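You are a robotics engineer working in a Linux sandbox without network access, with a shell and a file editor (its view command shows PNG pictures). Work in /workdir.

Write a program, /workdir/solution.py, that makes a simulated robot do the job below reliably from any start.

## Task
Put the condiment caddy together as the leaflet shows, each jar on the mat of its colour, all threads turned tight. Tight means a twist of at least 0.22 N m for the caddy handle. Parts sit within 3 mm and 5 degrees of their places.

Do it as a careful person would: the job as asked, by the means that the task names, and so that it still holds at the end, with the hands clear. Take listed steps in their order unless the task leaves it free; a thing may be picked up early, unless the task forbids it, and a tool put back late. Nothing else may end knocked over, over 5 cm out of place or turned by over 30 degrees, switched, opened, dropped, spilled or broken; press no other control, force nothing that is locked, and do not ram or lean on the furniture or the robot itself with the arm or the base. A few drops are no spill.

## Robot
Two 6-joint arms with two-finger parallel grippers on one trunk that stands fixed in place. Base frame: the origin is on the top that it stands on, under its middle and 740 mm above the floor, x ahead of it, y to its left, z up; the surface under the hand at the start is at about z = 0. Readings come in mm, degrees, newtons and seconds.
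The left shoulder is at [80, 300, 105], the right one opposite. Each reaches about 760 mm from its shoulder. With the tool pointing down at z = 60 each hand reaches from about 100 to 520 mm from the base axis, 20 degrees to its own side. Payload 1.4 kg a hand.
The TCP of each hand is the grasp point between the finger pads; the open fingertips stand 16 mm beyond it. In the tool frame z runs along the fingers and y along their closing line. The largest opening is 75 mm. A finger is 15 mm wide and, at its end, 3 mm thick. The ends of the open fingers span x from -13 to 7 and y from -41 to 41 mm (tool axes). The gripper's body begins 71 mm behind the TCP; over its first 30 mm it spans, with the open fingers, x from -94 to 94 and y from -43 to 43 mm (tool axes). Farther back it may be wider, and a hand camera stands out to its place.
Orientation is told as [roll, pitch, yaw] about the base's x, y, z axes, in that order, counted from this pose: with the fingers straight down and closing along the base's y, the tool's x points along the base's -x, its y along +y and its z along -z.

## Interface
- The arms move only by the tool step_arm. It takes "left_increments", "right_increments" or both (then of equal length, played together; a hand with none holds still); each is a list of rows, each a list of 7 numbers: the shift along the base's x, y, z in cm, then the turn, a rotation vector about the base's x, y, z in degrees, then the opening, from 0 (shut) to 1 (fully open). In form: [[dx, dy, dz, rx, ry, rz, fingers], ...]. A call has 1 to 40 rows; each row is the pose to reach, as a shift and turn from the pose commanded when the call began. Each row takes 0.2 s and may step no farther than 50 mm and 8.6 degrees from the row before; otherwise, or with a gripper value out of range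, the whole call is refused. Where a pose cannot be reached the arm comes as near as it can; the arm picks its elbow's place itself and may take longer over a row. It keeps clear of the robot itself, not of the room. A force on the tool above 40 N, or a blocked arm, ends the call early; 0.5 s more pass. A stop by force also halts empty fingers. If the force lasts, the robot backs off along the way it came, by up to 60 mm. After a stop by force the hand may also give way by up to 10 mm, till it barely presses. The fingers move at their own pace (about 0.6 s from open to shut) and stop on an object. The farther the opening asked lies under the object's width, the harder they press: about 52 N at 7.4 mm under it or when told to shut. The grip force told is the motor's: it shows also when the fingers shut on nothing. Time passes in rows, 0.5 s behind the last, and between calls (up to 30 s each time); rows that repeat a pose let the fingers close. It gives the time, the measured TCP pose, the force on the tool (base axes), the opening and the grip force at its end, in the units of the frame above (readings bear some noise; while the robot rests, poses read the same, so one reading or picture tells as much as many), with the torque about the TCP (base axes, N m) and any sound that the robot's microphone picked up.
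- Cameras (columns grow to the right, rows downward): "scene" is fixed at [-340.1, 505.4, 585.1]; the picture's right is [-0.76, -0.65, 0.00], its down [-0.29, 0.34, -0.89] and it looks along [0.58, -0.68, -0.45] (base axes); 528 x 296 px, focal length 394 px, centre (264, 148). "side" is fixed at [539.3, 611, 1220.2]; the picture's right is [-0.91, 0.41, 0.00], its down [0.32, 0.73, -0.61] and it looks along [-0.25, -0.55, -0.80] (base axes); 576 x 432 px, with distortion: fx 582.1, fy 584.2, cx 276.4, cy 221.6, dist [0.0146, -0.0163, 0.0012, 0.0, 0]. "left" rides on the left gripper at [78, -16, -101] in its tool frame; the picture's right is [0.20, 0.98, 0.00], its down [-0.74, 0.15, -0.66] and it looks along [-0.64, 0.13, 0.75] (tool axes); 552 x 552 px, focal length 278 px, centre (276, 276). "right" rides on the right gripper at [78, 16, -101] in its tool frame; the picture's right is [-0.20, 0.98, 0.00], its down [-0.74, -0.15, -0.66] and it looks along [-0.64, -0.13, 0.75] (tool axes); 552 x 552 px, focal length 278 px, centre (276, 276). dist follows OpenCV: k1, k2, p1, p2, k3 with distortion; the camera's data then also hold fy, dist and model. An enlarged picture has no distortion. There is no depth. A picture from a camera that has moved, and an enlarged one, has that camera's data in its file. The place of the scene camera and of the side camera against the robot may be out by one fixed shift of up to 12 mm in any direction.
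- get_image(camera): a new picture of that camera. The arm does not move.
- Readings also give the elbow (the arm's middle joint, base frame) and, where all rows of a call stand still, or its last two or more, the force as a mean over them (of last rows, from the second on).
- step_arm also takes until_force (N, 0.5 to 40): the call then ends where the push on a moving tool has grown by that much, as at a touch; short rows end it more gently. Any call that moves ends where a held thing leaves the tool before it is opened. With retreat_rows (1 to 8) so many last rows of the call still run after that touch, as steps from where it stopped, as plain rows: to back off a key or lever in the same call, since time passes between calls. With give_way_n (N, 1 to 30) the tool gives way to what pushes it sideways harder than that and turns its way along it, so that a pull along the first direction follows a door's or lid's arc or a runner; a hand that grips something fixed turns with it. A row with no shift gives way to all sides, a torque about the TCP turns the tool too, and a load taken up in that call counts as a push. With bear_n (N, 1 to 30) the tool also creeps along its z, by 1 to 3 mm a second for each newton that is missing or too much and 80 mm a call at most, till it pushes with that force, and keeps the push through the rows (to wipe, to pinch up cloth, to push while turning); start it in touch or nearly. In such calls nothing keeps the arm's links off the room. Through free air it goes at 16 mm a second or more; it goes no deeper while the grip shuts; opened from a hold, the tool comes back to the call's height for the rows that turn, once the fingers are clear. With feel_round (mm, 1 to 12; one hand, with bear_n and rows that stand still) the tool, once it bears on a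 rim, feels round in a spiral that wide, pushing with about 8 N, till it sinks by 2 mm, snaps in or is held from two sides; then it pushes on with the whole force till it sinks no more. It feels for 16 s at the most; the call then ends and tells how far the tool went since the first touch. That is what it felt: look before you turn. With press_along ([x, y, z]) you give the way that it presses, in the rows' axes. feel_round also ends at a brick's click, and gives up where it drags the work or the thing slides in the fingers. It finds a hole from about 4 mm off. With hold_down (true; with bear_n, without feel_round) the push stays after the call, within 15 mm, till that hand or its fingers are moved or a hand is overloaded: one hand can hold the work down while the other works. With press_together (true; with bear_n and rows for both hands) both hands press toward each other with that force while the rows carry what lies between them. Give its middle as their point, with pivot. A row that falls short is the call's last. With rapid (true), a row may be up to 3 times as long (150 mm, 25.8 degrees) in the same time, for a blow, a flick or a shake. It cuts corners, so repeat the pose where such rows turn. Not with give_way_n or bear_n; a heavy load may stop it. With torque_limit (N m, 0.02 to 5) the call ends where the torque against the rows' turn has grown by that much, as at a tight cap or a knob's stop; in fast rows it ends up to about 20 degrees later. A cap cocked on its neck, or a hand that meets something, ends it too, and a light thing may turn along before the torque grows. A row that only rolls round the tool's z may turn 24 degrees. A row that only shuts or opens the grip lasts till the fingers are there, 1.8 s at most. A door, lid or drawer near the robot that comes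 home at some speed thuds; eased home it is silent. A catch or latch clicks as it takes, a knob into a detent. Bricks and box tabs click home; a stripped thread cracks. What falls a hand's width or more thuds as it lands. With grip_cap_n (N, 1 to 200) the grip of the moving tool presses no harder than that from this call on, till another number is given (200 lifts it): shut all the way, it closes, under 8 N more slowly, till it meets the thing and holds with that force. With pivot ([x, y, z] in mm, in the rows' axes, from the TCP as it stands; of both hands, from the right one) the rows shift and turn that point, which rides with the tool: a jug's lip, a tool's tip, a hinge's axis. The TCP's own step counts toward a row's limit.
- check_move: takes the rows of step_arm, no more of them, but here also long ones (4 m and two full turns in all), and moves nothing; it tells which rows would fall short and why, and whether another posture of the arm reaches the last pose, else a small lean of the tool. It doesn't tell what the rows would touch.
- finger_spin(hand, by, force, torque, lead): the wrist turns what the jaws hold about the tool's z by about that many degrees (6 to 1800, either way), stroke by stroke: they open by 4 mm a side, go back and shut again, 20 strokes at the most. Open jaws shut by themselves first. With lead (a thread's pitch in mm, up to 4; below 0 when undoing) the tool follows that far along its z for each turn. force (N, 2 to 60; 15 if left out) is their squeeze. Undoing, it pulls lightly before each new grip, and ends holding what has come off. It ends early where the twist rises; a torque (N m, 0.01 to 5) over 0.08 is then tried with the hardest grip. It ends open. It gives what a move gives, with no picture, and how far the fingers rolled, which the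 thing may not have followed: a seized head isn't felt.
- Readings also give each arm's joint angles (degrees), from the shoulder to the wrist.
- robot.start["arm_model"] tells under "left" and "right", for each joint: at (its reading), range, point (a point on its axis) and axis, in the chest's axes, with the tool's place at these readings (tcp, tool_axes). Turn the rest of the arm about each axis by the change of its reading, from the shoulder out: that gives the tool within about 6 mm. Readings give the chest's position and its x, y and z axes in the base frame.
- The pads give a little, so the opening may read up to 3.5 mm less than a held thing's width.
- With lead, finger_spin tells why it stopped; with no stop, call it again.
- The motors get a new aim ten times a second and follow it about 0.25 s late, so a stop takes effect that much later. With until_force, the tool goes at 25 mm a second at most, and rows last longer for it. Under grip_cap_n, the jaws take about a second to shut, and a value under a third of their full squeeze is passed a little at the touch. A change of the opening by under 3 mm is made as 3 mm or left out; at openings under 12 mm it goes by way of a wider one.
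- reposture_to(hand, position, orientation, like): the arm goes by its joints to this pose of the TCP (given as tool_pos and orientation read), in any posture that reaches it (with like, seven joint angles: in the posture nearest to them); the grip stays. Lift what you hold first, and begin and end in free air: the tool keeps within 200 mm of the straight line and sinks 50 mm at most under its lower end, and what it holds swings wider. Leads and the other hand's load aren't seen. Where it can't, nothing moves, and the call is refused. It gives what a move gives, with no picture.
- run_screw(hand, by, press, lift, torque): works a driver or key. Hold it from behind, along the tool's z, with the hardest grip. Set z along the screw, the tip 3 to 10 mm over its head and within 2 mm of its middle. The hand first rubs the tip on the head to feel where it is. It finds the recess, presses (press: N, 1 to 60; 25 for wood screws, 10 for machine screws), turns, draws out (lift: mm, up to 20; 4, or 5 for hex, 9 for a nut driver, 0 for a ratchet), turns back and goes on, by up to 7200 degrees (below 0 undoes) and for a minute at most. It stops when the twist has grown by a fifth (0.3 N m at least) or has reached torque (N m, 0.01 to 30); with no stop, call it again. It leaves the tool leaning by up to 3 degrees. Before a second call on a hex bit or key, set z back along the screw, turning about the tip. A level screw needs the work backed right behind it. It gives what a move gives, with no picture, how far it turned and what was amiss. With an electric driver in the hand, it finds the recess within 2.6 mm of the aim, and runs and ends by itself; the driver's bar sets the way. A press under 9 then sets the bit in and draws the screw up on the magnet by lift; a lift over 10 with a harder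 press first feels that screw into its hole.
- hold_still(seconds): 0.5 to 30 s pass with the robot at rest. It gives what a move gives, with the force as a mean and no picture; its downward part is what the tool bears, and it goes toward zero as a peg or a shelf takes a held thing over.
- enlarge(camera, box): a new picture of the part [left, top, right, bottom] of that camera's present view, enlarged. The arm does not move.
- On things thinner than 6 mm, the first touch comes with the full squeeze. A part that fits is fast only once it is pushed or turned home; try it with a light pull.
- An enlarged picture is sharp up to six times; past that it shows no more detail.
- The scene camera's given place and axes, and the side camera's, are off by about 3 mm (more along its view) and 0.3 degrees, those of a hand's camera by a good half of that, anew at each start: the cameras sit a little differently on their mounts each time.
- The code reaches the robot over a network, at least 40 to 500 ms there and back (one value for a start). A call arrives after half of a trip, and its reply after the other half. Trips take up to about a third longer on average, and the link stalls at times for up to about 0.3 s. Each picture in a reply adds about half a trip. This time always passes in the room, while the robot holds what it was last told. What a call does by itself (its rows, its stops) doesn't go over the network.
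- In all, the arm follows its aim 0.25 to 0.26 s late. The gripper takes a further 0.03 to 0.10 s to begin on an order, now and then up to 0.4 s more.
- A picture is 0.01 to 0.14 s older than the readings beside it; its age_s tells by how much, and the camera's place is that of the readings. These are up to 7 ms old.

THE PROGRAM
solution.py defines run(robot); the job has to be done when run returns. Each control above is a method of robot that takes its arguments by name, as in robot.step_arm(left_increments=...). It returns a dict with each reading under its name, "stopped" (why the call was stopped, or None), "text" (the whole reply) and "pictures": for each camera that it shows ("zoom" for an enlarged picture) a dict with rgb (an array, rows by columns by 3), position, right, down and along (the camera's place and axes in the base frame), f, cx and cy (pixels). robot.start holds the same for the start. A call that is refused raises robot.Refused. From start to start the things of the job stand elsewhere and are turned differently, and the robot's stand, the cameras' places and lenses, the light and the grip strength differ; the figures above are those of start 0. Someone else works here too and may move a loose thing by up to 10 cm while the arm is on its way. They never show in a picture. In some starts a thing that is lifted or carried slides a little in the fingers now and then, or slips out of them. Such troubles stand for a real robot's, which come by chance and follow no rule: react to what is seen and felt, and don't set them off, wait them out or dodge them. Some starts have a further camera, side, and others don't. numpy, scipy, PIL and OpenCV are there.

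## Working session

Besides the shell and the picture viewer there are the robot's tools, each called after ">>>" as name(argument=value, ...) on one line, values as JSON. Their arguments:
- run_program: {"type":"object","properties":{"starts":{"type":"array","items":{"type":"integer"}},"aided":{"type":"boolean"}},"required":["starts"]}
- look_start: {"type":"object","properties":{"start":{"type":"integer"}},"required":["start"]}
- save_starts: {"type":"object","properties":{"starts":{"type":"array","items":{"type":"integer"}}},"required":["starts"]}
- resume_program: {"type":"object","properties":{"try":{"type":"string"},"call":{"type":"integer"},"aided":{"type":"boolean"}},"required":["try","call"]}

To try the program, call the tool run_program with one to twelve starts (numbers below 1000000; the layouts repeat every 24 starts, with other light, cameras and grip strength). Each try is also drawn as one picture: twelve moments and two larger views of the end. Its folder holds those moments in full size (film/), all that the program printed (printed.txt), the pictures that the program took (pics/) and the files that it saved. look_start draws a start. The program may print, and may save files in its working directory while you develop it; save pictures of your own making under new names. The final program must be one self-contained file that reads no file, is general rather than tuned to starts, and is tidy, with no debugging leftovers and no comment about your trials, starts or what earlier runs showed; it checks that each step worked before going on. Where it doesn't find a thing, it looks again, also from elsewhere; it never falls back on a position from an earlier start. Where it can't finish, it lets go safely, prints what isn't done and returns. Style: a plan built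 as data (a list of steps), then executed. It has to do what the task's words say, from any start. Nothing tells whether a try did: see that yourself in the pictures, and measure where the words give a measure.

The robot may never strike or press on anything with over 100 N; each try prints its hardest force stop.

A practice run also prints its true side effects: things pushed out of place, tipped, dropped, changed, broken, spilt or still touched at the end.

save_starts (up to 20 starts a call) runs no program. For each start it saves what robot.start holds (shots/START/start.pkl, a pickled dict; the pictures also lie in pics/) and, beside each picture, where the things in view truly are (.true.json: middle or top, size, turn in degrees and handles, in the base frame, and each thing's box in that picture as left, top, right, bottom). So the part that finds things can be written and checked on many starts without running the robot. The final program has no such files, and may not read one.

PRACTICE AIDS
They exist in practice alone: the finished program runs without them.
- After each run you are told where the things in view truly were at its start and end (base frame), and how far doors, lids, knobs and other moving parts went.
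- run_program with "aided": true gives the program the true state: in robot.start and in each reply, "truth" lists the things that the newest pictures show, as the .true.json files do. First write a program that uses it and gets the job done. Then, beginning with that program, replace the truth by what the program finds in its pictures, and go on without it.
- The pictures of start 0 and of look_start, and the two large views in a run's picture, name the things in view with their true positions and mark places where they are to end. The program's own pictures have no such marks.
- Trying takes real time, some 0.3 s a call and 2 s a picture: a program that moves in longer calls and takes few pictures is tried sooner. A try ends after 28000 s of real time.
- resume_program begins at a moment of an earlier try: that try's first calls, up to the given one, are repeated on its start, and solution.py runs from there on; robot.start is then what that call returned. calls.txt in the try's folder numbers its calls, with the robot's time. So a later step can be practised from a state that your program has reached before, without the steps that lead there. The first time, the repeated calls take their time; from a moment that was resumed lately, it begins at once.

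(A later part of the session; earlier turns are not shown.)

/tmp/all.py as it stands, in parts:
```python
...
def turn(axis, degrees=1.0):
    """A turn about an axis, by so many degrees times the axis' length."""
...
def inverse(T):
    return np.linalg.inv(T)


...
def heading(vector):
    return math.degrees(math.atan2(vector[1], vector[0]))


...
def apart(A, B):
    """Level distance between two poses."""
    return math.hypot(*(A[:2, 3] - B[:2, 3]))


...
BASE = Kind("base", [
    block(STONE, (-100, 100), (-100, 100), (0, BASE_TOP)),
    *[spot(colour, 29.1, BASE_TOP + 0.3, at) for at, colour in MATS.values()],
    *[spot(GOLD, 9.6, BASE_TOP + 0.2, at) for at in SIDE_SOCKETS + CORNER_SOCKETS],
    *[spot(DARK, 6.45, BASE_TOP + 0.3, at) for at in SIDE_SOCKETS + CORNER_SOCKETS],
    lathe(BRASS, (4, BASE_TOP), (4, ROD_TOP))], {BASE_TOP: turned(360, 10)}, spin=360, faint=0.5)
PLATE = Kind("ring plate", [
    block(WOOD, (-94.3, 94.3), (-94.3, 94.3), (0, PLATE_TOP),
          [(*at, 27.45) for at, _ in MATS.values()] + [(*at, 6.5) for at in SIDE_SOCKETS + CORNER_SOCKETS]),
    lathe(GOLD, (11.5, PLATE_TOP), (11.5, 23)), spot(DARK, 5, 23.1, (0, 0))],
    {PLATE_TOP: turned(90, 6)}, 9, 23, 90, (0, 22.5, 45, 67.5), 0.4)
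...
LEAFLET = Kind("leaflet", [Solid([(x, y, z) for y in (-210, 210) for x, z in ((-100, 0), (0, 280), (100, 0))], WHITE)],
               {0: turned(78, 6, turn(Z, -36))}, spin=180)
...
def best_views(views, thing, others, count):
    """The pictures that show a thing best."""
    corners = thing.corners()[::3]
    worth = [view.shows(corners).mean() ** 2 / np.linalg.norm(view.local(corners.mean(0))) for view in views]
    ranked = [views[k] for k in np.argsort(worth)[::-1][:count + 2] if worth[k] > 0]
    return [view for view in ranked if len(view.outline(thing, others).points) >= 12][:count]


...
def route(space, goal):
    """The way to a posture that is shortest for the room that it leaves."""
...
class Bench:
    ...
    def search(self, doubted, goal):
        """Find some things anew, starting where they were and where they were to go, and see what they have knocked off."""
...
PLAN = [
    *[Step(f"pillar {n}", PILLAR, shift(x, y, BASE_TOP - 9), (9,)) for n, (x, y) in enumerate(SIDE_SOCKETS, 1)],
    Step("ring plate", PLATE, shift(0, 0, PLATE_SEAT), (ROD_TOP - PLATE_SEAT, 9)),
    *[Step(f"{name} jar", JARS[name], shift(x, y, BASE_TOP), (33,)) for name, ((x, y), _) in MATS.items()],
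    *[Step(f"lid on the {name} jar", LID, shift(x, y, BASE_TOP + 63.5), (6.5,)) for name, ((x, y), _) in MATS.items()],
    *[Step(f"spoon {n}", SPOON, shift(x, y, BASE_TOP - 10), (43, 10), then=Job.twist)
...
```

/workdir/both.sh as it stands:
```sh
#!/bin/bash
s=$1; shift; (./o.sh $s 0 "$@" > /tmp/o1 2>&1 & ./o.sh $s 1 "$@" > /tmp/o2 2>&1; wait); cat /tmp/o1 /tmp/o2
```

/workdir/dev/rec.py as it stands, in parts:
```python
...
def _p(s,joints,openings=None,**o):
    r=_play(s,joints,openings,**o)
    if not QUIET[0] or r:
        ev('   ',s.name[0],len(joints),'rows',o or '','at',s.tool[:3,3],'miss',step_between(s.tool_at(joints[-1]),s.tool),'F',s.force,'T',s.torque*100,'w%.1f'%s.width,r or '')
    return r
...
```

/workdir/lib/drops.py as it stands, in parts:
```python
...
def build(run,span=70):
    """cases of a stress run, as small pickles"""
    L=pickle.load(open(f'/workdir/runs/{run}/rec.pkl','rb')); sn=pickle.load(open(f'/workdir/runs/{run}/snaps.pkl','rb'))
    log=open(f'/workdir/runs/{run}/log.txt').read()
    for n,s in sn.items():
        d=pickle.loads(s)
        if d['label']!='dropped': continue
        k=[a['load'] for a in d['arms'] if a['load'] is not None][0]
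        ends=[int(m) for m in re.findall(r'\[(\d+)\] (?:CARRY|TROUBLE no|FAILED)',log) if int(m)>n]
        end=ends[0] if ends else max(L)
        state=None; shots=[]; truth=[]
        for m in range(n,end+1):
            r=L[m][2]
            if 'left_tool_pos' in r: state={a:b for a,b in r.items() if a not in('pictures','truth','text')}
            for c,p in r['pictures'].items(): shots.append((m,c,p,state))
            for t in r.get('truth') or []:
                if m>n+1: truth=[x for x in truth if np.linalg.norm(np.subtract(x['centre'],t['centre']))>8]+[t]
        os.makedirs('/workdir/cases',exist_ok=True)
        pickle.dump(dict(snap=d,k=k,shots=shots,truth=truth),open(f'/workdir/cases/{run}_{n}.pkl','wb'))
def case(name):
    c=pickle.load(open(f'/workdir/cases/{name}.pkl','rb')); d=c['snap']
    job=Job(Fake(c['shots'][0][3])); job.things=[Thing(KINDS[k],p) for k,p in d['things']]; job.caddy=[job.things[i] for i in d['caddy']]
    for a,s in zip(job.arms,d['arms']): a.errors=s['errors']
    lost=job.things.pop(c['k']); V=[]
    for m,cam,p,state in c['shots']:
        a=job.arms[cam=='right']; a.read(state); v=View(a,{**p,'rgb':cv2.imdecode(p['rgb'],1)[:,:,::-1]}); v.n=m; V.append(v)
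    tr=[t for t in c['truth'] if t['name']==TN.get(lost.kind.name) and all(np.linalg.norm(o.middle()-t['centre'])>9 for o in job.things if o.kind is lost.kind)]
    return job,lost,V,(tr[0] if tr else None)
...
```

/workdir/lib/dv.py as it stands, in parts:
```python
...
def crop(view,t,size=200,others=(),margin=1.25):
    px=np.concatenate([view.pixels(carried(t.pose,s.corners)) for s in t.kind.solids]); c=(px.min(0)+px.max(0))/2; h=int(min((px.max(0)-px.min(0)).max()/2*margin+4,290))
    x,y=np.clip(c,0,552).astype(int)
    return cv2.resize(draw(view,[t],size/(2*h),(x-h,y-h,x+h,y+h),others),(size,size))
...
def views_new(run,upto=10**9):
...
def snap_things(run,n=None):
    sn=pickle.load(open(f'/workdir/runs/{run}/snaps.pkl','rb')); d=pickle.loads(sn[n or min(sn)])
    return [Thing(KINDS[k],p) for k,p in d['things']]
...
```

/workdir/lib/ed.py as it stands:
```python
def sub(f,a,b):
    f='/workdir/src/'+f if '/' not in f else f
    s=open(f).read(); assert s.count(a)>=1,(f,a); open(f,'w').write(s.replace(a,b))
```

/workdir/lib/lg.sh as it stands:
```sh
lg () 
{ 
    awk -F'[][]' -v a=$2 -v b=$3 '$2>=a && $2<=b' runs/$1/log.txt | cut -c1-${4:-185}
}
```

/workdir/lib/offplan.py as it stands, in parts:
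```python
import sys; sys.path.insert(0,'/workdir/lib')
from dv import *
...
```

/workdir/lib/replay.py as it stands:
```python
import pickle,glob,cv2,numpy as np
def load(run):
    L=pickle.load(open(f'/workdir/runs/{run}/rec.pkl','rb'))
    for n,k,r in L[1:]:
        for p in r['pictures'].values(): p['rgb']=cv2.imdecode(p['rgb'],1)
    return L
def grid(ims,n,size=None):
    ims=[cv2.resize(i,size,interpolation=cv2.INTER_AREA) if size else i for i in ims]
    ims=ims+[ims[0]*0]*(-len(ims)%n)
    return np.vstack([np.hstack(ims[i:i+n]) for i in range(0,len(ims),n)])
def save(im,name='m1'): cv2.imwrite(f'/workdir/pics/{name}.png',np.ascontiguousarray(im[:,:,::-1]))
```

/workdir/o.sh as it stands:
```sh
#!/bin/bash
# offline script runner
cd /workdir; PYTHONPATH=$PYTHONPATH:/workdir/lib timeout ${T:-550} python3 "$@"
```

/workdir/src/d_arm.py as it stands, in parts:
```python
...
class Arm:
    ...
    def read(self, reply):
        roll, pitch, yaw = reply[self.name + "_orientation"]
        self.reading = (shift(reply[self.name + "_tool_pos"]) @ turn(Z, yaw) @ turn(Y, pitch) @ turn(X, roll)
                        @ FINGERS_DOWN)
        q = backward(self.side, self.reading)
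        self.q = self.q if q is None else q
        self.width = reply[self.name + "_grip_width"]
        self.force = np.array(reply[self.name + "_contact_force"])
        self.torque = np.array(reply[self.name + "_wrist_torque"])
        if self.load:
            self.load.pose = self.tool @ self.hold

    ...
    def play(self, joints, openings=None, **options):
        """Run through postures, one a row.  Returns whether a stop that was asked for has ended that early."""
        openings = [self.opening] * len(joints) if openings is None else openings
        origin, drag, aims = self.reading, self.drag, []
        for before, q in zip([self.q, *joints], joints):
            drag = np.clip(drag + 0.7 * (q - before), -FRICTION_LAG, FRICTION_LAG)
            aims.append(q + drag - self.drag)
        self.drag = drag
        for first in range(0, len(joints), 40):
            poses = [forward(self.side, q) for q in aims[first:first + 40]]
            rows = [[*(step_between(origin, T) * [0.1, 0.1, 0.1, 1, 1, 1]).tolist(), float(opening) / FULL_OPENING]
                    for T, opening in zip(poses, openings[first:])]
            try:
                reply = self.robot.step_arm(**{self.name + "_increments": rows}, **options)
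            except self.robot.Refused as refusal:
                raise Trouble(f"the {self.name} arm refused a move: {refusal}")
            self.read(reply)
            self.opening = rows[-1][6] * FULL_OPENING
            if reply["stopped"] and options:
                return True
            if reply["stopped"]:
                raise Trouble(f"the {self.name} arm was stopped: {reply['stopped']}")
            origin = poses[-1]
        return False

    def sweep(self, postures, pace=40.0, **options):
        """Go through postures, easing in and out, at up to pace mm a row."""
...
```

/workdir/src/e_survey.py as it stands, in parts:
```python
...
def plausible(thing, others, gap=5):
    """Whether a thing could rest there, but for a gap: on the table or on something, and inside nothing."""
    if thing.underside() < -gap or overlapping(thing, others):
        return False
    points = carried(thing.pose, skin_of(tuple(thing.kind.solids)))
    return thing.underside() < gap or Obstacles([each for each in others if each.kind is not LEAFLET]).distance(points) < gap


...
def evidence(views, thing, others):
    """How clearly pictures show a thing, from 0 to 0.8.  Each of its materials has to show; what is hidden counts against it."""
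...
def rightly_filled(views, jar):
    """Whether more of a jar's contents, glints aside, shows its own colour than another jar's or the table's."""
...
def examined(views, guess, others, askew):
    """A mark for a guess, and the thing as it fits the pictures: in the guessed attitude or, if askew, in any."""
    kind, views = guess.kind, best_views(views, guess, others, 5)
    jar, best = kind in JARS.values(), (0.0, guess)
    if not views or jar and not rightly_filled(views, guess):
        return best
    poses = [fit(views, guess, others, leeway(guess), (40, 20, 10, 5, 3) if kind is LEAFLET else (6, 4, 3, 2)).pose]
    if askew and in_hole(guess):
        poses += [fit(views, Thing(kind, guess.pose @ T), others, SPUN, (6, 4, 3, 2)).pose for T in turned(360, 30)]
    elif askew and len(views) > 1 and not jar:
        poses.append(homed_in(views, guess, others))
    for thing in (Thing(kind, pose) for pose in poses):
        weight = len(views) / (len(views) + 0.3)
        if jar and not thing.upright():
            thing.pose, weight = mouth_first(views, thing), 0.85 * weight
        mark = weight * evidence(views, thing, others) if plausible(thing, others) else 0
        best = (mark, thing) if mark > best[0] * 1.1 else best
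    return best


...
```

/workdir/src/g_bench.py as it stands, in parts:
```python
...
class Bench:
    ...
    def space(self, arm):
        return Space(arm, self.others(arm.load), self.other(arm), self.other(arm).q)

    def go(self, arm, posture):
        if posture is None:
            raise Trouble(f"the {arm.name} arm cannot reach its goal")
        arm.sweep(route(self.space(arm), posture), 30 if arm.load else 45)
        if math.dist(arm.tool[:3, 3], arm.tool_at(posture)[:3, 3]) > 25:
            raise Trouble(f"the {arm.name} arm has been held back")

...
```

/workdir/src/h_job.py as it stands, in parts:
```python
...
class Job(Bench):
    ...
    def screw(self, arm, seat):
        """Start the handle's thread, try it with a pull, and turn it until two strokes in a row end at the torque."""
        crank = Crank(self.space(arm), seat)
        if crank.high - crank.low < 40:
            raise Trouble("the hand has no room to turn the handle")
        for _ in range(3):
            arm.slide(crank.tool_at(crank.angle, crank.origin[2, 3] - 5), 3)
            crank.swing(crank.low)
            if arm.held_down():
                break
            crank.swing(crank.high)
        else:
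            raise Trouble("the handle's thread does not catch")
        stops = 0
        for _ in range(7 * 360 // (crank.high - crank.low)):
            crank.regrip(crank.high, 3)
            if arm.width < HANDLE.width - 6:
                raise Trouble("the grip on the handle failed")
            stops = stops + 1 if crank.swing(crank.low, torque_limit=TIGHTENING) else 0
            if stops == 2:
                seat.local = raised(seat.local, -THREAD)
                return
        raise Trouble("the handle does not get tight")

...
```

View /workdir/pics/m1.png

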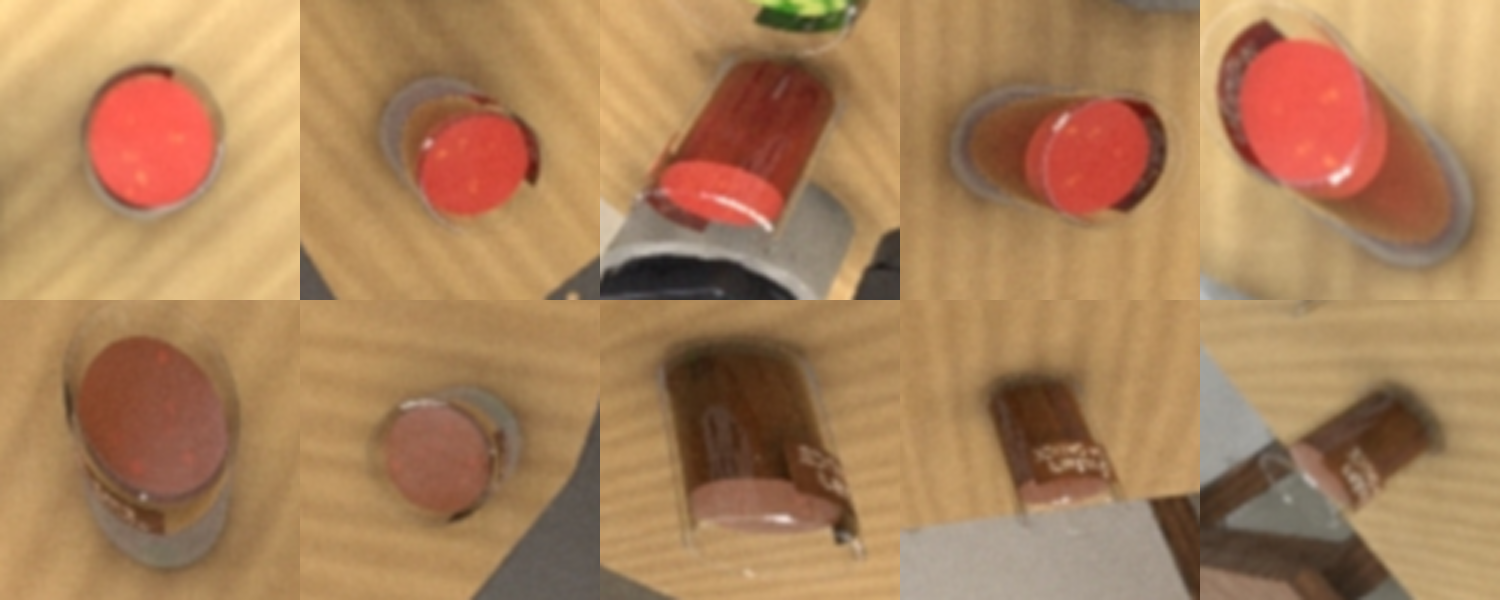

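```bash
cd /workdir && . lib/lg.sh; lg 032_start120 186 206 180 | grep -v "cand \|   + \|shown\|stock"; cat > /tmp/a.py <<'E'
import pickle
L=pickle.load(open('/workdir/runs/032_start120/rec.pkl','rb'))
print(L[197][2]['text'][:1500])
E
python3 /tmp/a.py
```

```text
[186] CARRY ring plate  r 7.2 [485. 119.] [592.  -3.  40.   0.] [259. -75.  40.  -0.] 
[187]     l 26 rows  at [ 85.3 717.8 245.6] miss [-0.9  0.8 -3.2  0.1  0.7 -0. ] F [0.6 4.8 4.3] T [-5. -2. -1.] w0.0 
[188]     r 30 rows  at [478.2 118.4  81.8] miss [-3.2  2.6 -1.6 -0.1  0.2  0.2] F [3.2 3.3 1.7] T [-4.  8.  2.] w35.9 
[189]   fit#38 ring plate  q0.85 moved [ 0.7  0.9  1.5  0.2 -0.2  0.1] at [485.9 120.1   1.2] err [0.9 1.1 0.5] tilt 0 yaw -0
[190]     r 4 rows  at [483.  116.3  55.8] miss [ 1.  -0.3  0.9  0.1  0.1 -0.1] F [-1.8 -1.2  1.3] T [-4.  4.  2.] w35.9 
[191]     r 8 rows {'until_force': 12.0} at [480.1 115.6  28. ] miss [-1.9 -1.   1.1  0.1 -0.   0.1] F [0.4 0.6 0.9] T [-3. -2.  0.] w35.9 
[192]   fit#39 ring plate  q0.85 moved [ 0.5 -1.3 -0.1 -0.2  0.1 -0.2] at [486.4 118.9   1.2] err [ 1.4 -0.1  0.6] tilt 0 yaw -0
[193]     r 2 rows  at [482.8 115.1  27.8] miss [ 0.3 -0.3  0.9 -0.1 -0.2 -0.1] F [-0.8 -0.5  0.4] T [-2.  2. -1.] w35.9 
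[194]     r 2 rows  at [482.4 115.5  27.6] miss [-0.4  0.4 -0.2 -0.  -0.   0. ] F [-0.9 -1.4 -0.3] T [10.  4.  5.] w21.7 
[195]     r 6 rows  at [479.4 111.4  44.5] miss [ -2.9  -4.1 -11.1  -1.6   1.6  -0. ] F [ 3.4  4.4 -1.2] T [-1.  2. -3.] w21.7 
[196]   fit#40 ring plate held q0.82 moved [-0.1 -0.7 -0.8 -0.1  0.1 -0.1] at [483.  113.4  17. ] err [ 2.1 -1.5 -0.8] tilt 2 yaw -0 | taken
[197] TRUTHMOVE ring plate [ 324. -260.  201.] 9
[197] NOTE None []
[197]     r 40 rows  at [ 320.3 -255.5  217.4] miss [ 3.6  5.2 81.8  2.  -8.3  0.3] F [ 1.   0.3 -1.5] T [3. 2. 2.] w21.7 
[197] TROUBLE the right arm has been held back
[198]     r 5 rows  at [ 322.3 -256.   253.6] miss [ 2.  -0.4 -3.7 -0.5  0.9 -0.2] F [-0.9 -0.9 -3.2] T [ 3. -3. -4.] w21.7 
[199] TRUTHMOVE ring plate [410. -10.  70.] 15
[199]     r 33 rows  at [407.9 -16.8  85.7] miss [-3.8 -8.4 -3.3 -1.4  3.7  0. ] F [ 0.6 -0.7 -0.8] T [-6.  6. -4.] w21.7 
[200]   fit#41 ring plate held q0.87 moved [-0.3  0.4  0.4  0.   0.   0.1] at [414.1  -9.4  60.3] err [ 3.2  0.2 -6.3] tilt 15 yaw 2 | STEADY [-0.5 -0.   0.2  0.  -0.   0.1] err [ 
[201]     r 5 rows  at [410.6  -7.3  69.6] miss [-1.7  1.  -3.2  0.1  0.3 -0.1] F [ 2.1  1.1 -0.8] T [-1.  5.  4.] w21.7 
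[202]   fit#42 ring plate held q0.86 moved [-0.5 -0.2 -0.2  0.1  0.  -0.2] at [418.4   0.6  44.3] err [ 2.3  2.1 -6.4] tilt 19 yaw 3 | STEADY [ 0.4 -0.1 -0.2  0.   0.1 -0.1] err [ 
[203]     r 3 rows  at [412.   -8.6  69.3] miss [ 0.1 -0.5  1.3  0.  -0.1  0.2] F [0.  0.4 1.1] T [-12.  12.  -3.] w21.7 
[204]     r 4 rows {'until_force': 12.0} at [412.2  -7.2  66.3] miss [ 0.4  1.   4.3  0.3 -0.6 -0.2] F [1.8 0.6 2.4] T [-26.  31.   0.] w21.7 
[204] SNAP put t=497
[205] TRUTHMOVE ring plate [425.   0.  12.] 0
[205]     r 2 rows  at [413.2  -6.4  67.7] miss [ 1.   0.7  1.4  0.5 -0.1  0.2] F [-0.4 -0.1  0.3] T [-2.  7. -7.] w35.7 
[206]     r 7 rows  at [416.4  -3.5 128.8] miss [ 3.2  3.   1.1  0.3 -0.7  0. ] F [ 2.2  0.4 -0.2] T [ 1. -3. -1.] w35.7 
t: 482.6
left_tool_pos: [94.1, 706.2, 246.6]
left_orientation: [0.8, -26.1, 84.7]
left_contact_force: [0.6, 0.9, 0.5]
left_wrist_torque: [-0.01, 0.02, -0.03]
left_grip_width: 0.0
left_grasp_force: 38.8
left_joint angles: [-84.9, 24.4, 0.0, 46.6, 82.9, 90.7, -0.2]
left_elbow: [72.0, 429.0, 345.0]
right_tool_pos: [320.7, -254.1, 218.0]
right_orientation: [11.3, -40.8, -73.2]
right_contact_force: [1.0, 0.3, -1.5]
right_wrist_torque: [0.03, 0.02, 0.02]
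right_grip_width: 21.7
right_grasp_force: 52.1
right_joint angles: [27.1, -7.4, 0.0, 93.4, 88.0, 131.7, 93.8]
right_elbow: [46.9, -305.9, 366.9]
right hand out of reach, approached as far as the arm can: row 37 (row 37: joint 4 at its end (1 is at the shoulder); short by 15.0 mm and 5.0 degrees)
right joints allow a turn about the tool's z of: [20.0, -210.0]
chest position: [0.1, -0.1, 105.1]
chest axes: [[1.0, 0.0, 0.0], [0.0, 1.0, 0.0], [0.0, 0.0, 1.0]]
```

```bash
cd /workdir && cat > /tmp/a.py <<'E'
import pickle,glob
for f in sorted(glob.glob('/workdir/runs/03[02]_*/rec.pkl')):
    L=pickle.load(open(f,'rb'))
    for n,(name,k,r) in L.items():
        for l in r.get('text','').split('\n'):
            if 'reach' in l or 'kept' in l or 'held' in l and 'left the' not in l: print(f[14:-8],n,len(list(k.values())[0]),l[:170])
E
python3 /tmp/a.py | head -40
```

```text
030_start75 181 2 left hand out of reach, approached as far as the arm can: row 1 (row 1: the arm can't take that pose from this posture; short by 0.0 mm and 4.0 degrees)
032_start120 197 40 right hand out of reach, approached as far as the arm can: row 37 (row 37: joint 4 at its end (1 is at the shoulder); short by 15.0 mm and 5.0 degrees)
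```

```bash
cd /workdir && grep -n "TRUTHMOVE caddy\|TRUTHMOVE ring" runs/032_start123/log.txt | head; python3 - <<'E'
import pickle,numpy as np
L=pickle.load(open('/workdir/runs/032_start123/rec.pkl','rb')); last=None
for n in sorted(L):
    for t in L[n][2].get('truth') or []:
        if t['name']=='caddy base':
            c=(*t['centre'][:2],t['yaw'])
            if c!=last: print(n,c); last=c
E
```

```text
150:[160] TRUTHMOVE ring plate [220.   1. 113.] 0
0 (221.0, 4.0, 79.0)
482 (218.0, 0.0, 82.0)
483 (218.0, 1.0, 82.0)
```

```bash
cd /workdir && . lib/lg.sh; lg 032_start123 440 500 170 | grep -v "cand \|   + \|shown\|stock" | sed -n '/CARRY/,$p' | awk 'NR==1 || /CARRY|CRANK|TROUBLE|\[47[3-9]|\[48[0-4]/' | head -40
```

```text
(no output)
```

```bash
cd /workdir && grep "CARRY\|CRANK" runs/032_start123/log.txt | tail -7 | cut -c1-150; . lib/lg.sh; lg 032_start123 440 486 170 | grep -v "cand \|   + \|shown\|stock\|2 rows" | tail -30; python3 - <<'E'
import pickle,numpy as np
L=pickle.load(open('/workdir/runs/032_start123/rec.pkl','rb')); last=None
print([n for n in sorted(L) if n>400 and any(t['name']=='caddy base' for t in L[n][2].get('truth') or [])])
E
```

```text
[371] CARRY spoon 3  r 7.1 [ 402. -347.] [344.   8.  10.  -0.] [243. -10.  11.   0.] 
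[388] CRANK -60 120
[392] CARRY spoon 4  r 2.0 [ 403. -304.] [342.   1.  10.   0.] [305.   7.  11.   0.] 
[409] CRANK -120 105
[417] CARRY handle  r 8.5 [ 307. -209.] [181.  48.  40.  -0.] [391. -92. -47.  -0.] spot [390. -90.]
[435] CARRY handle  l 3.0 [389. -86.] [503.   4.  30.   0.] [334.   6.  30.   0.] 
[479] CRANK -85 70
[451]     l 6 rows {'until_force': 12.0} at [218.7   8.8 190.2] miss [-0.5  2.4  8.6 -1.1 -0.4  0.1] F [-0.2 -0.4  3.9] T [19.  8.  0.] w34.8 
[452]     l 4 rows {'until_force': 12.0} at [218.    8.5 189.4] miss [-1.3  2.1  7.8 -1.  -0.4 -0.1] F [-0.9  3.6  8.6] T [40. 17. -1.] w34.8 
[453]     l 4 rows  at [218.7   4.1 190.3] miss [  0.9  -4.4 -10.8   0.9   0.1  -0.5] F [-0.2  2.5 -0.5] T [ -2.  -1. -10.] w34.8 
[456]   fit#173 handle held q0.82 moved [-0.1  0.   0.  -0.1  0.6  0. ] at [219.    7.8  93.7]  | STEADY [-0.1 -0.1 -0.  -0.1  0.1  0. ] 
[456]   fit#174 ring plate  q0.62 moved [ 0.   0.2  0.1 -0.1 -0.  -0. ] at [221.2   4.4  49.9] err [1.1 0.4 1.3] tilt 0 yaw -0
[457]     l 4 rows  at [217.6   7.9 198.1] miss [-0.1 -0.9  1.9 -0.4  0.1  0. ] F [-0.7  1.5 -1. ] T [ 5.  0. -3.] w34.8 
[459]     l 6 rows {'until_force': 12.0} at [216.   11.7 189.9] miss [-1.6  2.9  8.2 -1.  -0.5 -0. ] F [-0.4  0.1  5.4] T [26. 15.  0.] w34.8 
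[460]     l 5 rows  at [222.2   4.7 190.8] miss [  1.8   0.1 -10.4   1.5   0.7   0. ] F [-0.3 -2.   2.9] T [15.  8.  8.] w34.8 
[462]   fit#175 handle held q0.85 moved [-0.1  0.   0.3  0.2  0.6  0. ] at [222.6   3.5  90.3]  | STEADY [ 0.4  0.2  0.   0.1 -0.2 -0. ] 
[462]   fit#176 ring plate  q0.62 moved [-0.5 -0.2  0.1 -0.1 -0.1 -0.1] at [220.6   4.2  50. ] err [0.6 0.2 1.3] tilt 0 yaw -1
[463]     l 3 rows  at [220.6   3.1 198.1] miss [ 0.8 -1.5  1.9 -0.1 -0.4  0.1] F [ 0.1 -0.1 -0.3] T [ 0. -2.  2.] w34.8 
[465]     l 5 rows {'until_force': 12.0} at [218.3   7.6 190.1] miss [-1.5  2.9  8.3 -1.  -0.1 -0.2] F [0.4 0.4 4. ] T [22. 14.  3.] w34.8 
[466]     l 4 rows {'until_force': 12.0} at [218.5   4.2 189.1] miss [-1.3 -0.5  7.3 -0.7 -0.4  0.1] F [-1.8  5.9  6.2] T [36. 14. -6.] w34.8 
[467]     l 5 rows  at [218.1   4.7 190.3] miss [  2.6  -6.1 -10.9   0.1   0.2  -0.6] F [-1.5  2.3 -1.2] T [-7. -4. -2.] w34.8 
[470]   fit#177 handle held q0.76 moved [0.1 0.1 0.1 0.1 0.2 0. ] at [218.3   7.8  93.6]  | STEADY [ 0.3  0.2  0.   0.1 -0.1  0. ] 
[470]   fit#178 ring plate  q0.64 moved [ 0.6  0.4  0.1 -0.   0.   0.1] at [221.2   4.7  50.1] err [1.2 0.7 1.4] tilt 0 yaw -0
[471]     l 4 rows  at [216.4  12.1 196.5] miss [ 0.3  0.8  0.2 -0.2 -0.1  0.3] F [ 0.3 -0.5  0.3] T [ 2. -1.  1.] w34.8 
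[472]     l 5 rows {'until_force': 12.0} at [214.6  13.5 190.3] miss [-1.6  2.2  8.5 -1.1 -0.5 -0.1] F [-1.   0.   4.9] T [23.  8.  2.] w34.8 
[473]     l 4 rows {'until_force': 12.0} at [214.7  13.  189.4] miss [-1.5  1.7  7.6 -0.8 -0.4 -0.5] F [-2.1  3.7  7. ] T [34. 13.  0.] w34.8 
[474]     l 5 rows  at [221.8   2.5 190.2] miss [  0.   -0.5 -11.2   1.3   0.8  -0.1] F [-1.7  1.3  0.9] T [14.  8. -2.] w34.8 
[477]   fit#179 handle held q0.81 moved [ 0.1 -0.   0.  -0.1  1.   0. ] at [223.7   0.9  91. ]  | STEADY [-0. -0. -0. -0.  0.  0.] 
[477]   fit#180 ring plate  q0.60 moved [ 0.1 -0.1 -0.2 -0.  -0.   0.1] at [221.4   4.6  49.9] err [1.4 0.6 1.1] tilt 0 yaw -0
[478]     l 3 rows  at [222.1   3.3 197.8] miss [ 0.3  0.2  1.6 -0.2 -0.1  0.1] F [ 0.6 -1.9  1.5] T [5. 1. 1.] w34.8 
[479]     l 6 rows {'until_force': 12.0} at [220.7   6.  182.4] miss [-1.1  3.   0.7  0.3  0.   0.1] F [-0.1 -1.2  1.6] T [22.  4. -3.] w34.8 
[479] SNAP put t=1028
[479] CRANK -85 70
[480]     l 4 rows  at [220.8   6.3 182.1] miss [ 0.2  0.1  4.7 -0.7 -0.3 -0.1] F [-0.3 -1.1  4.1] T [41.  4.  3.] w34.6 
[481]     l 14 rows  at [224.4   4.7 181.2] miss [ 1.3 -0.7 -0.8  0.2  0.4 -0.8] F [-7.9  9.1 -6.2] T [-89. -74.  -1.] w34.6 
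[482]     l 5 rows  at [223.4   1.  183. ] miss [ -0.9  -3.8 -10.2   0.9   0.6   1.8] F [-17.6  16.2 -15.3] T [-158. -152.   -4.] w34.6 
[484]     l 23 rows  at [216.8   7.2 186. ] miss [-2.8  3.1  6.7  0.2 -0.8 -1.6] F [-0.5  1.6 -1.6] T [ 0.  1. -4.] w52.7 
[401, 402, 403, 404, 405, 406, 407, 408, 409, 410, 411, 412, 413, 414, 415, 416, 417, 418, 419, 420, 421, 422, 423, 424, 425, 426, 427, 428, 429, 430, 431, 432, 433, 434, 435, 436, 437, 438, 439, 440, 441, 442, 443, 444, 445, 446, 447, 448, 449, 450, 451, 452, 453, 454, 455, 456, 457, 458, 459, 460, 461, 462, 463, 464, 465, 466, 467, 468, 469, 470, 471, 472, 473, 474, 475, 476, 477, 478, 479, 480, 481, 482, 483, 484, 485, 486, 487, 488, 489, 490, 491, 492, 493, 494, 495, 496, 497, 498, 499, 500, 501, 502, 503, 504, 505, 506, 507, 508, 509, 510, 511, 512, 513, 514, 515, 516, 517, 518, 519, 520, 521, 522, 523, 524, 525, 526]
```

```bash
cd /workdir && cat > lib/wob.py <<'E'
import sys,re,collections
st=collections.defaultdict(list)
for run in sys.argv[1:]:
    cur=None
    for l in open(run+'/log.txt'):
        m=re.search(r'\] CARRY (\S+ ?\S*)',l)
        if m: cur=[re.sub(r'\d| on|green|brown|red|white| [lr]$','',m.group(1)).strip().split()[0]+(' spot' if 'spot' in l else ''),0,l]
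        elif cur and ' held q' in l: cur[1]+=1
        elif cur and ('SNAP put' in l or 'TROUBLE' in l):
            if cur[1]>=3: st[cur[0]].append(cur[1]-2)
            if cur[1]>4: print(run[5:],cur[1]-2,cur[2].strip()[:110],'TROUBLE' in l)
            cur=None
for k,v in st.items(): print(k,sorted(collections.Counter(v).items()))
E
python3 lib/wob.py runs/029_* runs/032_*
```

```text
029_start49 7 [257] CARRY white jar  l 3.1 [288. 179.] [255.  -2.  20.   0.] [485.  -3.  20.   0.] False
029_start56 3 [130] CARRY pillar 4  r 10.7 [ 326. -417.] [262.  31.  50.  -0.] [261.  54. -40.   0.] False
029_start59 3 [528] CARRY handle  r 2.9 [271.  61.] [414.   0.  30.   0.] [187.   1.  30.  -0.] False
032_start123 5 [435] CARRY handle  l 3.0 [389. -86.] [503.   4.  30.   0.] [334.   6.  30.   0.] False
032_start125 3 [607] CARRY handle  r 3.1 [180.  -0.] [319.   7.  30.   0.] [239.  -2.  30.   0.] False
032_start130 3 [173] CARRY green jar  r 3.8 [ 314. -741.] [506.   0.  20.  -0.] [357.   8.  20.  -0.] False
032_start131 3 [581] CARRY handle  r 3.4 [296. 123.] [481.  -1.  30.  -0.] [188.  30.  30.  -0.] False
pillar [(1, 54), (3, 1)]
ring [(1, 12), (2, 2)]
jar [(1, 52), (3, 1), (7, 1)]
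lid [(1, 52)]
spoon [(1, 49), (2, 3)]
handle spot [(1, 15)]
handle [(1, 8), (3, 3), (5, 1)]
lid spot [(1, 2)]
jar spot [(1, 2)]
pillar spot [(1, 2)]
```

```bash
cd /workdir && cat > lib/bias.py <<'E'
from dv import *
st=collections.defaultdict(list)
for run in sys.argv[1:]:
    sn=pickle.load(open(f'/workdir/{run}/snaps.pkl','rb'))
    for n,s in sn.items():
        d=pickle.loads(s)
        if d['label']!='put': continue
        for a in d['arms']:
            if a['load'] is None: continue
            k,p=d['things'][a['load']]; base=d['things'][d['caddy'][0]][1]
            seats=[base@s.seat for s in PLAN if s.kind.name==k]; seat=min(seats,key=lambda T:apart(T,p))
            if apart(seat,p)>12: continue
            tool=p@inverse(a['hold']); R=turn(Z,heading(tool[:3,1])-90)[:3,:3]
            e=(p[:3,3]-seat[:3,3])@R; up=p[:3,2]@R*57.3
            st[k.split()[-1]].append(np.r_[e,up[:2]])
            if k=='handle': print(run[5:],n,a['name'],e,up[:2])
for k,v in st.items(): print(k,len(v),np.mean(v,0),np.std(v,0))
E
./o.sh lib/bias.py runs/029_* runs/030_* runs/032_*
```

```text
029_start49 547 right [ 2.3  0.5 -0.8] [-1. -0.]
029_start50 574 left [ 1.7  1.2 -1.6] [-0.4 -0.1]
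029_start56 512 right [-1.2 -0.3 -1.5] [0.4 0.3]
029_start57 534 left [ 0.9  0.3 -1.1] [ 0.  -0.3]
029_start59 555 right [ 1.6 -1.  -2. ] [0.  0.5]
032_start120 516 right [ 0.9  0.1 -1.7] [-0.1  0. ]
032_start123 479 left [ 1.3  1.1 -2.3] [ 0.2 -0.5]
032_start124 542 right [ 1.1  0.8 -1.3] [-0.4 -0.5]
032_start125 633 right [ 1.8 -0.4 -1.6] [-0.1  0.1]
032_start129 440 left [-0.6 -0.9 -1.6] [0.3 0. ]
032_start130 473 right [ 4.   0.7 -2.5] [-1.2 -0.2]
032_start131 606 right [ 0.  -1.9 -1. ] [0.1 0.3]
pillar 88 [ 0.3  0.  -0.3 -0.2  0. ] [0.8 0.5 1.1 0.3 0.2]
plate 22 [-0.1  0.   0.8 -0.2 -0. ] [0.6 0.5 0.5 0.3 0.1]
jar 78 [ 0.4 -0.1 -0.5 -0.3 -0. ] [0.6 0.5 1.  0.4 0.3]
lid 77 [ 0.2  0.  -0.7 -0.3 -0. ] [0.7 0.5 1.1 0.3 0.3]
spoon 66 [ 0.1 -0.1 -0.6 -0.3 -0.1] [0.9 0.7 1.3 0.3 0.3]
handle 12 [ 1.1  0.  -1.6 -0.2 -0. ] [1.3 0.9 0.5 0.5 0.3]
```

```bash
cd /workdir && cat > /tmp/e.py <<'E'
import sys; sys.path.insert(0,'/workdir/lib')
from ed import sub
sub('e_survey.py',"""        mark = weight * evidence(views, thing, others) if plausible(thing, others) else 0
        best = (mark, thing) if mark > best[0] * 1.1 else best
""","""        if plausible(thing, others) and (not jar or rightly_filled(views, thing)):
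            mark = weight * evidence(views, thing, others)
            best = (mark, thing) if mark > best[0] * 1.1 else best
""")
sub('d_arm.py',"""            origin = poses[-1]
        return False
""","""            if self.fell_short:
                break
            origin = poses[-1]
        return False
""")
sub('d_arm.py',"""        self.torque = np.array(reply[self.name + "_wrist_torque"])
""","""        self.fell_short = "out of reach" in reply["text"]
""")
sub('g_bench.py',"""        arm.sweep(route(self.space(arm), posture), 30 if arm.load else 45)
""","""        for _ in range(3):
            arm.sweep(route(self.space(arm), posture), 30 if arm.load else 45)
            if not arm.fell_short:
                break
""")
sub('/workdir/dev/rec.py',"'T',s.torque*100,","'T',np.array(REC[0].last[s.name+'_wrist_torque'])*100,")
E
python3 /tmp/e.py; grep -n "torque" src/*.py; python3 -c "
import pickle; d=pickle.load(open('/workdir/shots/0/start.pkl','rb')); print(d.keys())"; cat lib/stock.py | head -30; sed -i "s/if a not in('pictures','truth','text')/if a not in('pictures','truth')/" lib/drops.py; sed -i "s/a.read(state); v=View/a.read({'text':'',**state}); v=View/; s/Job(Fake(c\['shots'\]\[0\]\[3\]))/Job(Fake({'text':'',**c['shots'][0][3]}))/" lib/drops.py
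```

```text
src/a_geometry.py:180:    """How far the joints truly are from their readings: by their zeros, and by the torque of the arm's weight."""
src/h_job.py:279:        """Start the handle's thread, try it with a pull, and turn it until two strokes in a row end at the torque."""
src/h_job.py:296:            stops = stops + 1 if crank.swing(crank.low, torque_limit=TIGHTENING) else 0
dict_keys(['stopped', 'text', 't', 'left_tool_pos', 'left_orientation', 'left_contact_force', 'left_wrist_torque', 'left_grip_width', 'left_grasp_force', 'left_joint angles', 'left_elbow', 'right_tool_pos', 'right_orientation', 'right_contact_force', 'right_wrist_torque', 'right_grip_width', 'right_grasp_force', 'right_joint angles', 'right_elbow', 'chest position', 'chest axes', 'pictures', 'arm_model'])
from dv import *
def get(run):
    sn=pickle.load(open(f'/workdir/runs/{run}/snaps.pkl','rb')); arms,V,L=views_new(run,min(sn)); return (V[:32] if run[:3]!='029' else V[:20]+[v for v in V[20:] if base_in(v,snap_things(run)[0].pose)][:12]),snap_things(run)
RUNS=['025_start0','026_start25','026_start26','026_start27','025_start4','025_start5','025_start6','029_start55','025_start8','029_start57','025_start10','025_start11']
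st=pickle.load(open('/workdir/shots/0/start.pkl','rb'))
for run in RUNS[int(sys.argv[1])::2]:
    V,T=get(run); j=Job(Fake(st)); j.things=[T[0]]; j.caddy=[T[0]]; t0=time.time(); out=[]
    j.things=[t for t in T if t.kind not in JARS.values() and t.kind is not PILLAR]
    for kind in JARS.values():
        R=candidates(V,j.guesses(V,kind,()),j.things); line=[]; R0=list(R)
        for _ in range(STOCK[kind]):
            for m,t,_ in j.add_best(R):
                ok=any(o.kind is kind and np.linalg.norm(o.middle()-t.middle())<(40 if kind is LEAFLET else 8) for o in T)
                line.append('%02d%s'%(m*100,'' if ok else '?')); R0=[p for p in R0 if np.linalg.norm(p[1].middle()-t.middle())>5]
        out.append(kind.name[:3]+' '+' '.join(line)+(' MISSING' if j.missing(kind) else '')+('(%02d)'%(R0[0][0]*100) if R0 else ''))
    print(run,'%.0fs'%(time.time()-t0),'|'.join(out),flush=True)
```

```bash
cd /workdir && sed -i "s/^RUNS=.*/RUNS=[r.split('\/')[-1] for r in sorted(glob.glob('\/workdir\/runs\/03[012]_*'))]/" lib/stock.py && ./both.sh lib/stock.py; for r in runs/032_*; do grep -m12 "cand " $r/log.txt | sed -n '1,14p' | awk '{printf "%s:", $3; n=0; for(i=4;i<=NF;i++) if($i ~ /^0\.[0-9][0-9]\[/){printf " %s", substr($i,3,2)}; printf " | "} END{print ""}'; done
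```

```text
030_start72 19s gre 42|bro 53|red 44|whi 52
030_start74 22s gre 55|bro 53|red 50|whi 57
030_start77 23s gre 44|bro 47|red 43|whi 55
030_start80 17s gre 52(32)|bro 52|red 35|whi 56
031_start101 18s gre 50(41)|bro 61|red 46(37)|whi 59
031_start96 18s gre 49(30)|bro 54|red 49(44)|whi 64
032_start120 16s gre 43|bro 49(28)|red 48|whi 56
032_start124 19s gre 36|bro 50|red 37|whi 60
032_start126 20s gre 53|bro 46?|red 57?|whi 59
032_start130 19s gre 56(28)|bro 59|red 48(33)|whi 66
030_start73 16s gre 52|bro 53|red 55|whi 62
030_start75 20s gre 40(28)|bro 47|red 49|whi 64
030_start79 17s gre 49|bro 58|red 45|whi 48
030_start83 17s gre 47(31)|bro 58|red 44|whi 54
031_start106 15s gre 56(30)|bro 58|red 47(29)|whi 65
031_start99 17s gre 36|bro 44|red 50|whi 66
032_start123 17s gre 48(43)|bro 55|red 46|whi 61
032_start125 19s gre 46|bro 59|red 43|whi 56
032_start129 21s gre 56|bro 47(29)|red 50(26)|whi 57(47)
032_start131 18s gre 45(26)|bro 58|red 42|whi 56
leaflet: 36 | rack: 65 30 | spoon: 59 59 56 54 25 | leaflet: 42 | ring: 56 | rack: 53 | spoon: 62 60 57 48 25 | handle: 67 | lid: 75 75 73 70 27 | green: 43 | brown: 49 28 | red: 49 | 
leaflet: 45 29 | rack: 63 29 | spoon: 57 56 52 50 | leaflet: 46 | ring: 32 | rack: 61 28 27 | spoon: 56 56 52 44 | handle: 73 | lid: 75 75 75 71 | green: 50 | brown: 55 | red: 46 | 
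leaflet: 37 25 | rack: 65 31 | spoon: 61 58 57 49 | leaflet: 43 | ring: 68 | rack: 62 29 | spoon: 56 47 46 42 | handle: 67 | lid: 75 75 75 70 34 26 | green: 37 | brown: 51 | red: 38 | 
leaflet: 37 | rack: 63 26 | spoon: 63 60 55 55 | leaflet: 40 26 | ring: 62 | rack: 60 | spoon: 58 53 48 35 | handle: 62 | lid: 75 75 75 74 | green: 46 26 | brown: 59 | red: 44 | 
leaflet: 41 | rack: 66 36 | spoon: 60 59 57 56 | leaflet: 42 | ring: 33 | rack: 66 36 | spoon: 61 60 55 50 | handle: 70 | lid: 75 75 75 75 | green: 55 | brown: 68 46 | red: | 
leaflet: 47 | rack: 65 28 | spoon: 58 57 55 55 | leaflet: 45 | ring: 30 | rack: 63 32 26 | spoon: 59 55 54 53 | handle: 71 | lid: 75 75 75 73 46 31 | green: 57 | brown: 48 29 | red: 51 | 
leaflet: 39 27 | rack: 60 32 32 | spoon: 59 59 56 56 | leaflet: 42 | ring: 64 | rack: 59 30 25 | spoon: 55 52 47 43 | handle: 71 | lid: 75 75 75 74 | green: 56 28 25 | brown: 60 | red: 48 30 | 
leaflet: 42 | rack: 66 41 | spoon: 53 51 51 49 | leaflet: 39 26 | ring: 57 | rack: 60 39 | spoon: 54 46 44 38 | handle: 41 | lid: 75 75 75 74 36 33 | green: 46 27 | brown: 58 | red: 43 | 
```

```bash
cd /workdir && grep -H "cand ring" runs/03[012]_*/log.txt | cut -c6-110 | awk -F: '{if(c[$1]++<2) print}' | grep -v " 32 v [0-9]* g [0-9]*s 0.[5-9]"; cat > /tmp/a.py <<'E'
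from dv import *
ims=[]
for run in ('032_start129','032_start123','032_start126'):
    arms,V,L=views_new(run,71); th=snap_things(run); V=V[:32]
    p=[t for t in th if t.kind is PLATE][0]; others=[t for t in th if t.kind in (BASE,LEAFLET)]
    vs=best_views(V,p,others,5)
    for v in vs:
        im=crop(v,p,320,others); cv2.putText(im,'%d %.2f'%(v.n,evidence([v],p,others)),(3,14),0,.5,(0,255,255)); ims.append(im)
    ims+=[np.zeros_like(ims[0])]*(5-len(vs))
save(grid(ims,5))
E
./o.sh /tmp/a.py
```

```text
030_start73/log.txt:[172] cand ring plate 4 v 22 g 86s 0.64[435   9  52] l22
030_start79/log.txt:[70] cand ring plate 32 v 7 g 8s 0.43[503  41  12] l0
030_start83/log.txt:[232] cand ring plate 8 v 25 g 122s 0.56[ 398 -102   44] l20
031_start96/log.txt:[70] cand ring plate 32 v 7 g 7s 0.38[492  62  13] l0
031_start96/log.txt:[76] cand ring plate 35 v 1 g 2s 0.40[491  62  13] l0
032_start120/log.txt:[179] cand ring plate 8 v 25 g 95s 0.63[486 121  12] l0
032_start123/log.txt:[70] cand ring plate 32 v 7 g 8s 0.32[484 300  11] l0
032_start123/log.txt:[76] cand ring plate 35 v 1 g 2s 0.45[483 298  13] l0
032_start126/log.txt:[70] cand ring plate 32 v 7 g 6s 0.33[529 576  13] l0
032_start126/log.txt:[76] cand ring plate 35 v 1 g 2s 0.51[529 575  14] l0
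032_start129/log.txt:[70] cand ring plate 32 v 7 g 7s 0.30[523 470  12] l0
032_start129/log.txt:[76] cand ring plate 35 v 1 g 2s 0.46[522 469  16] l0
```

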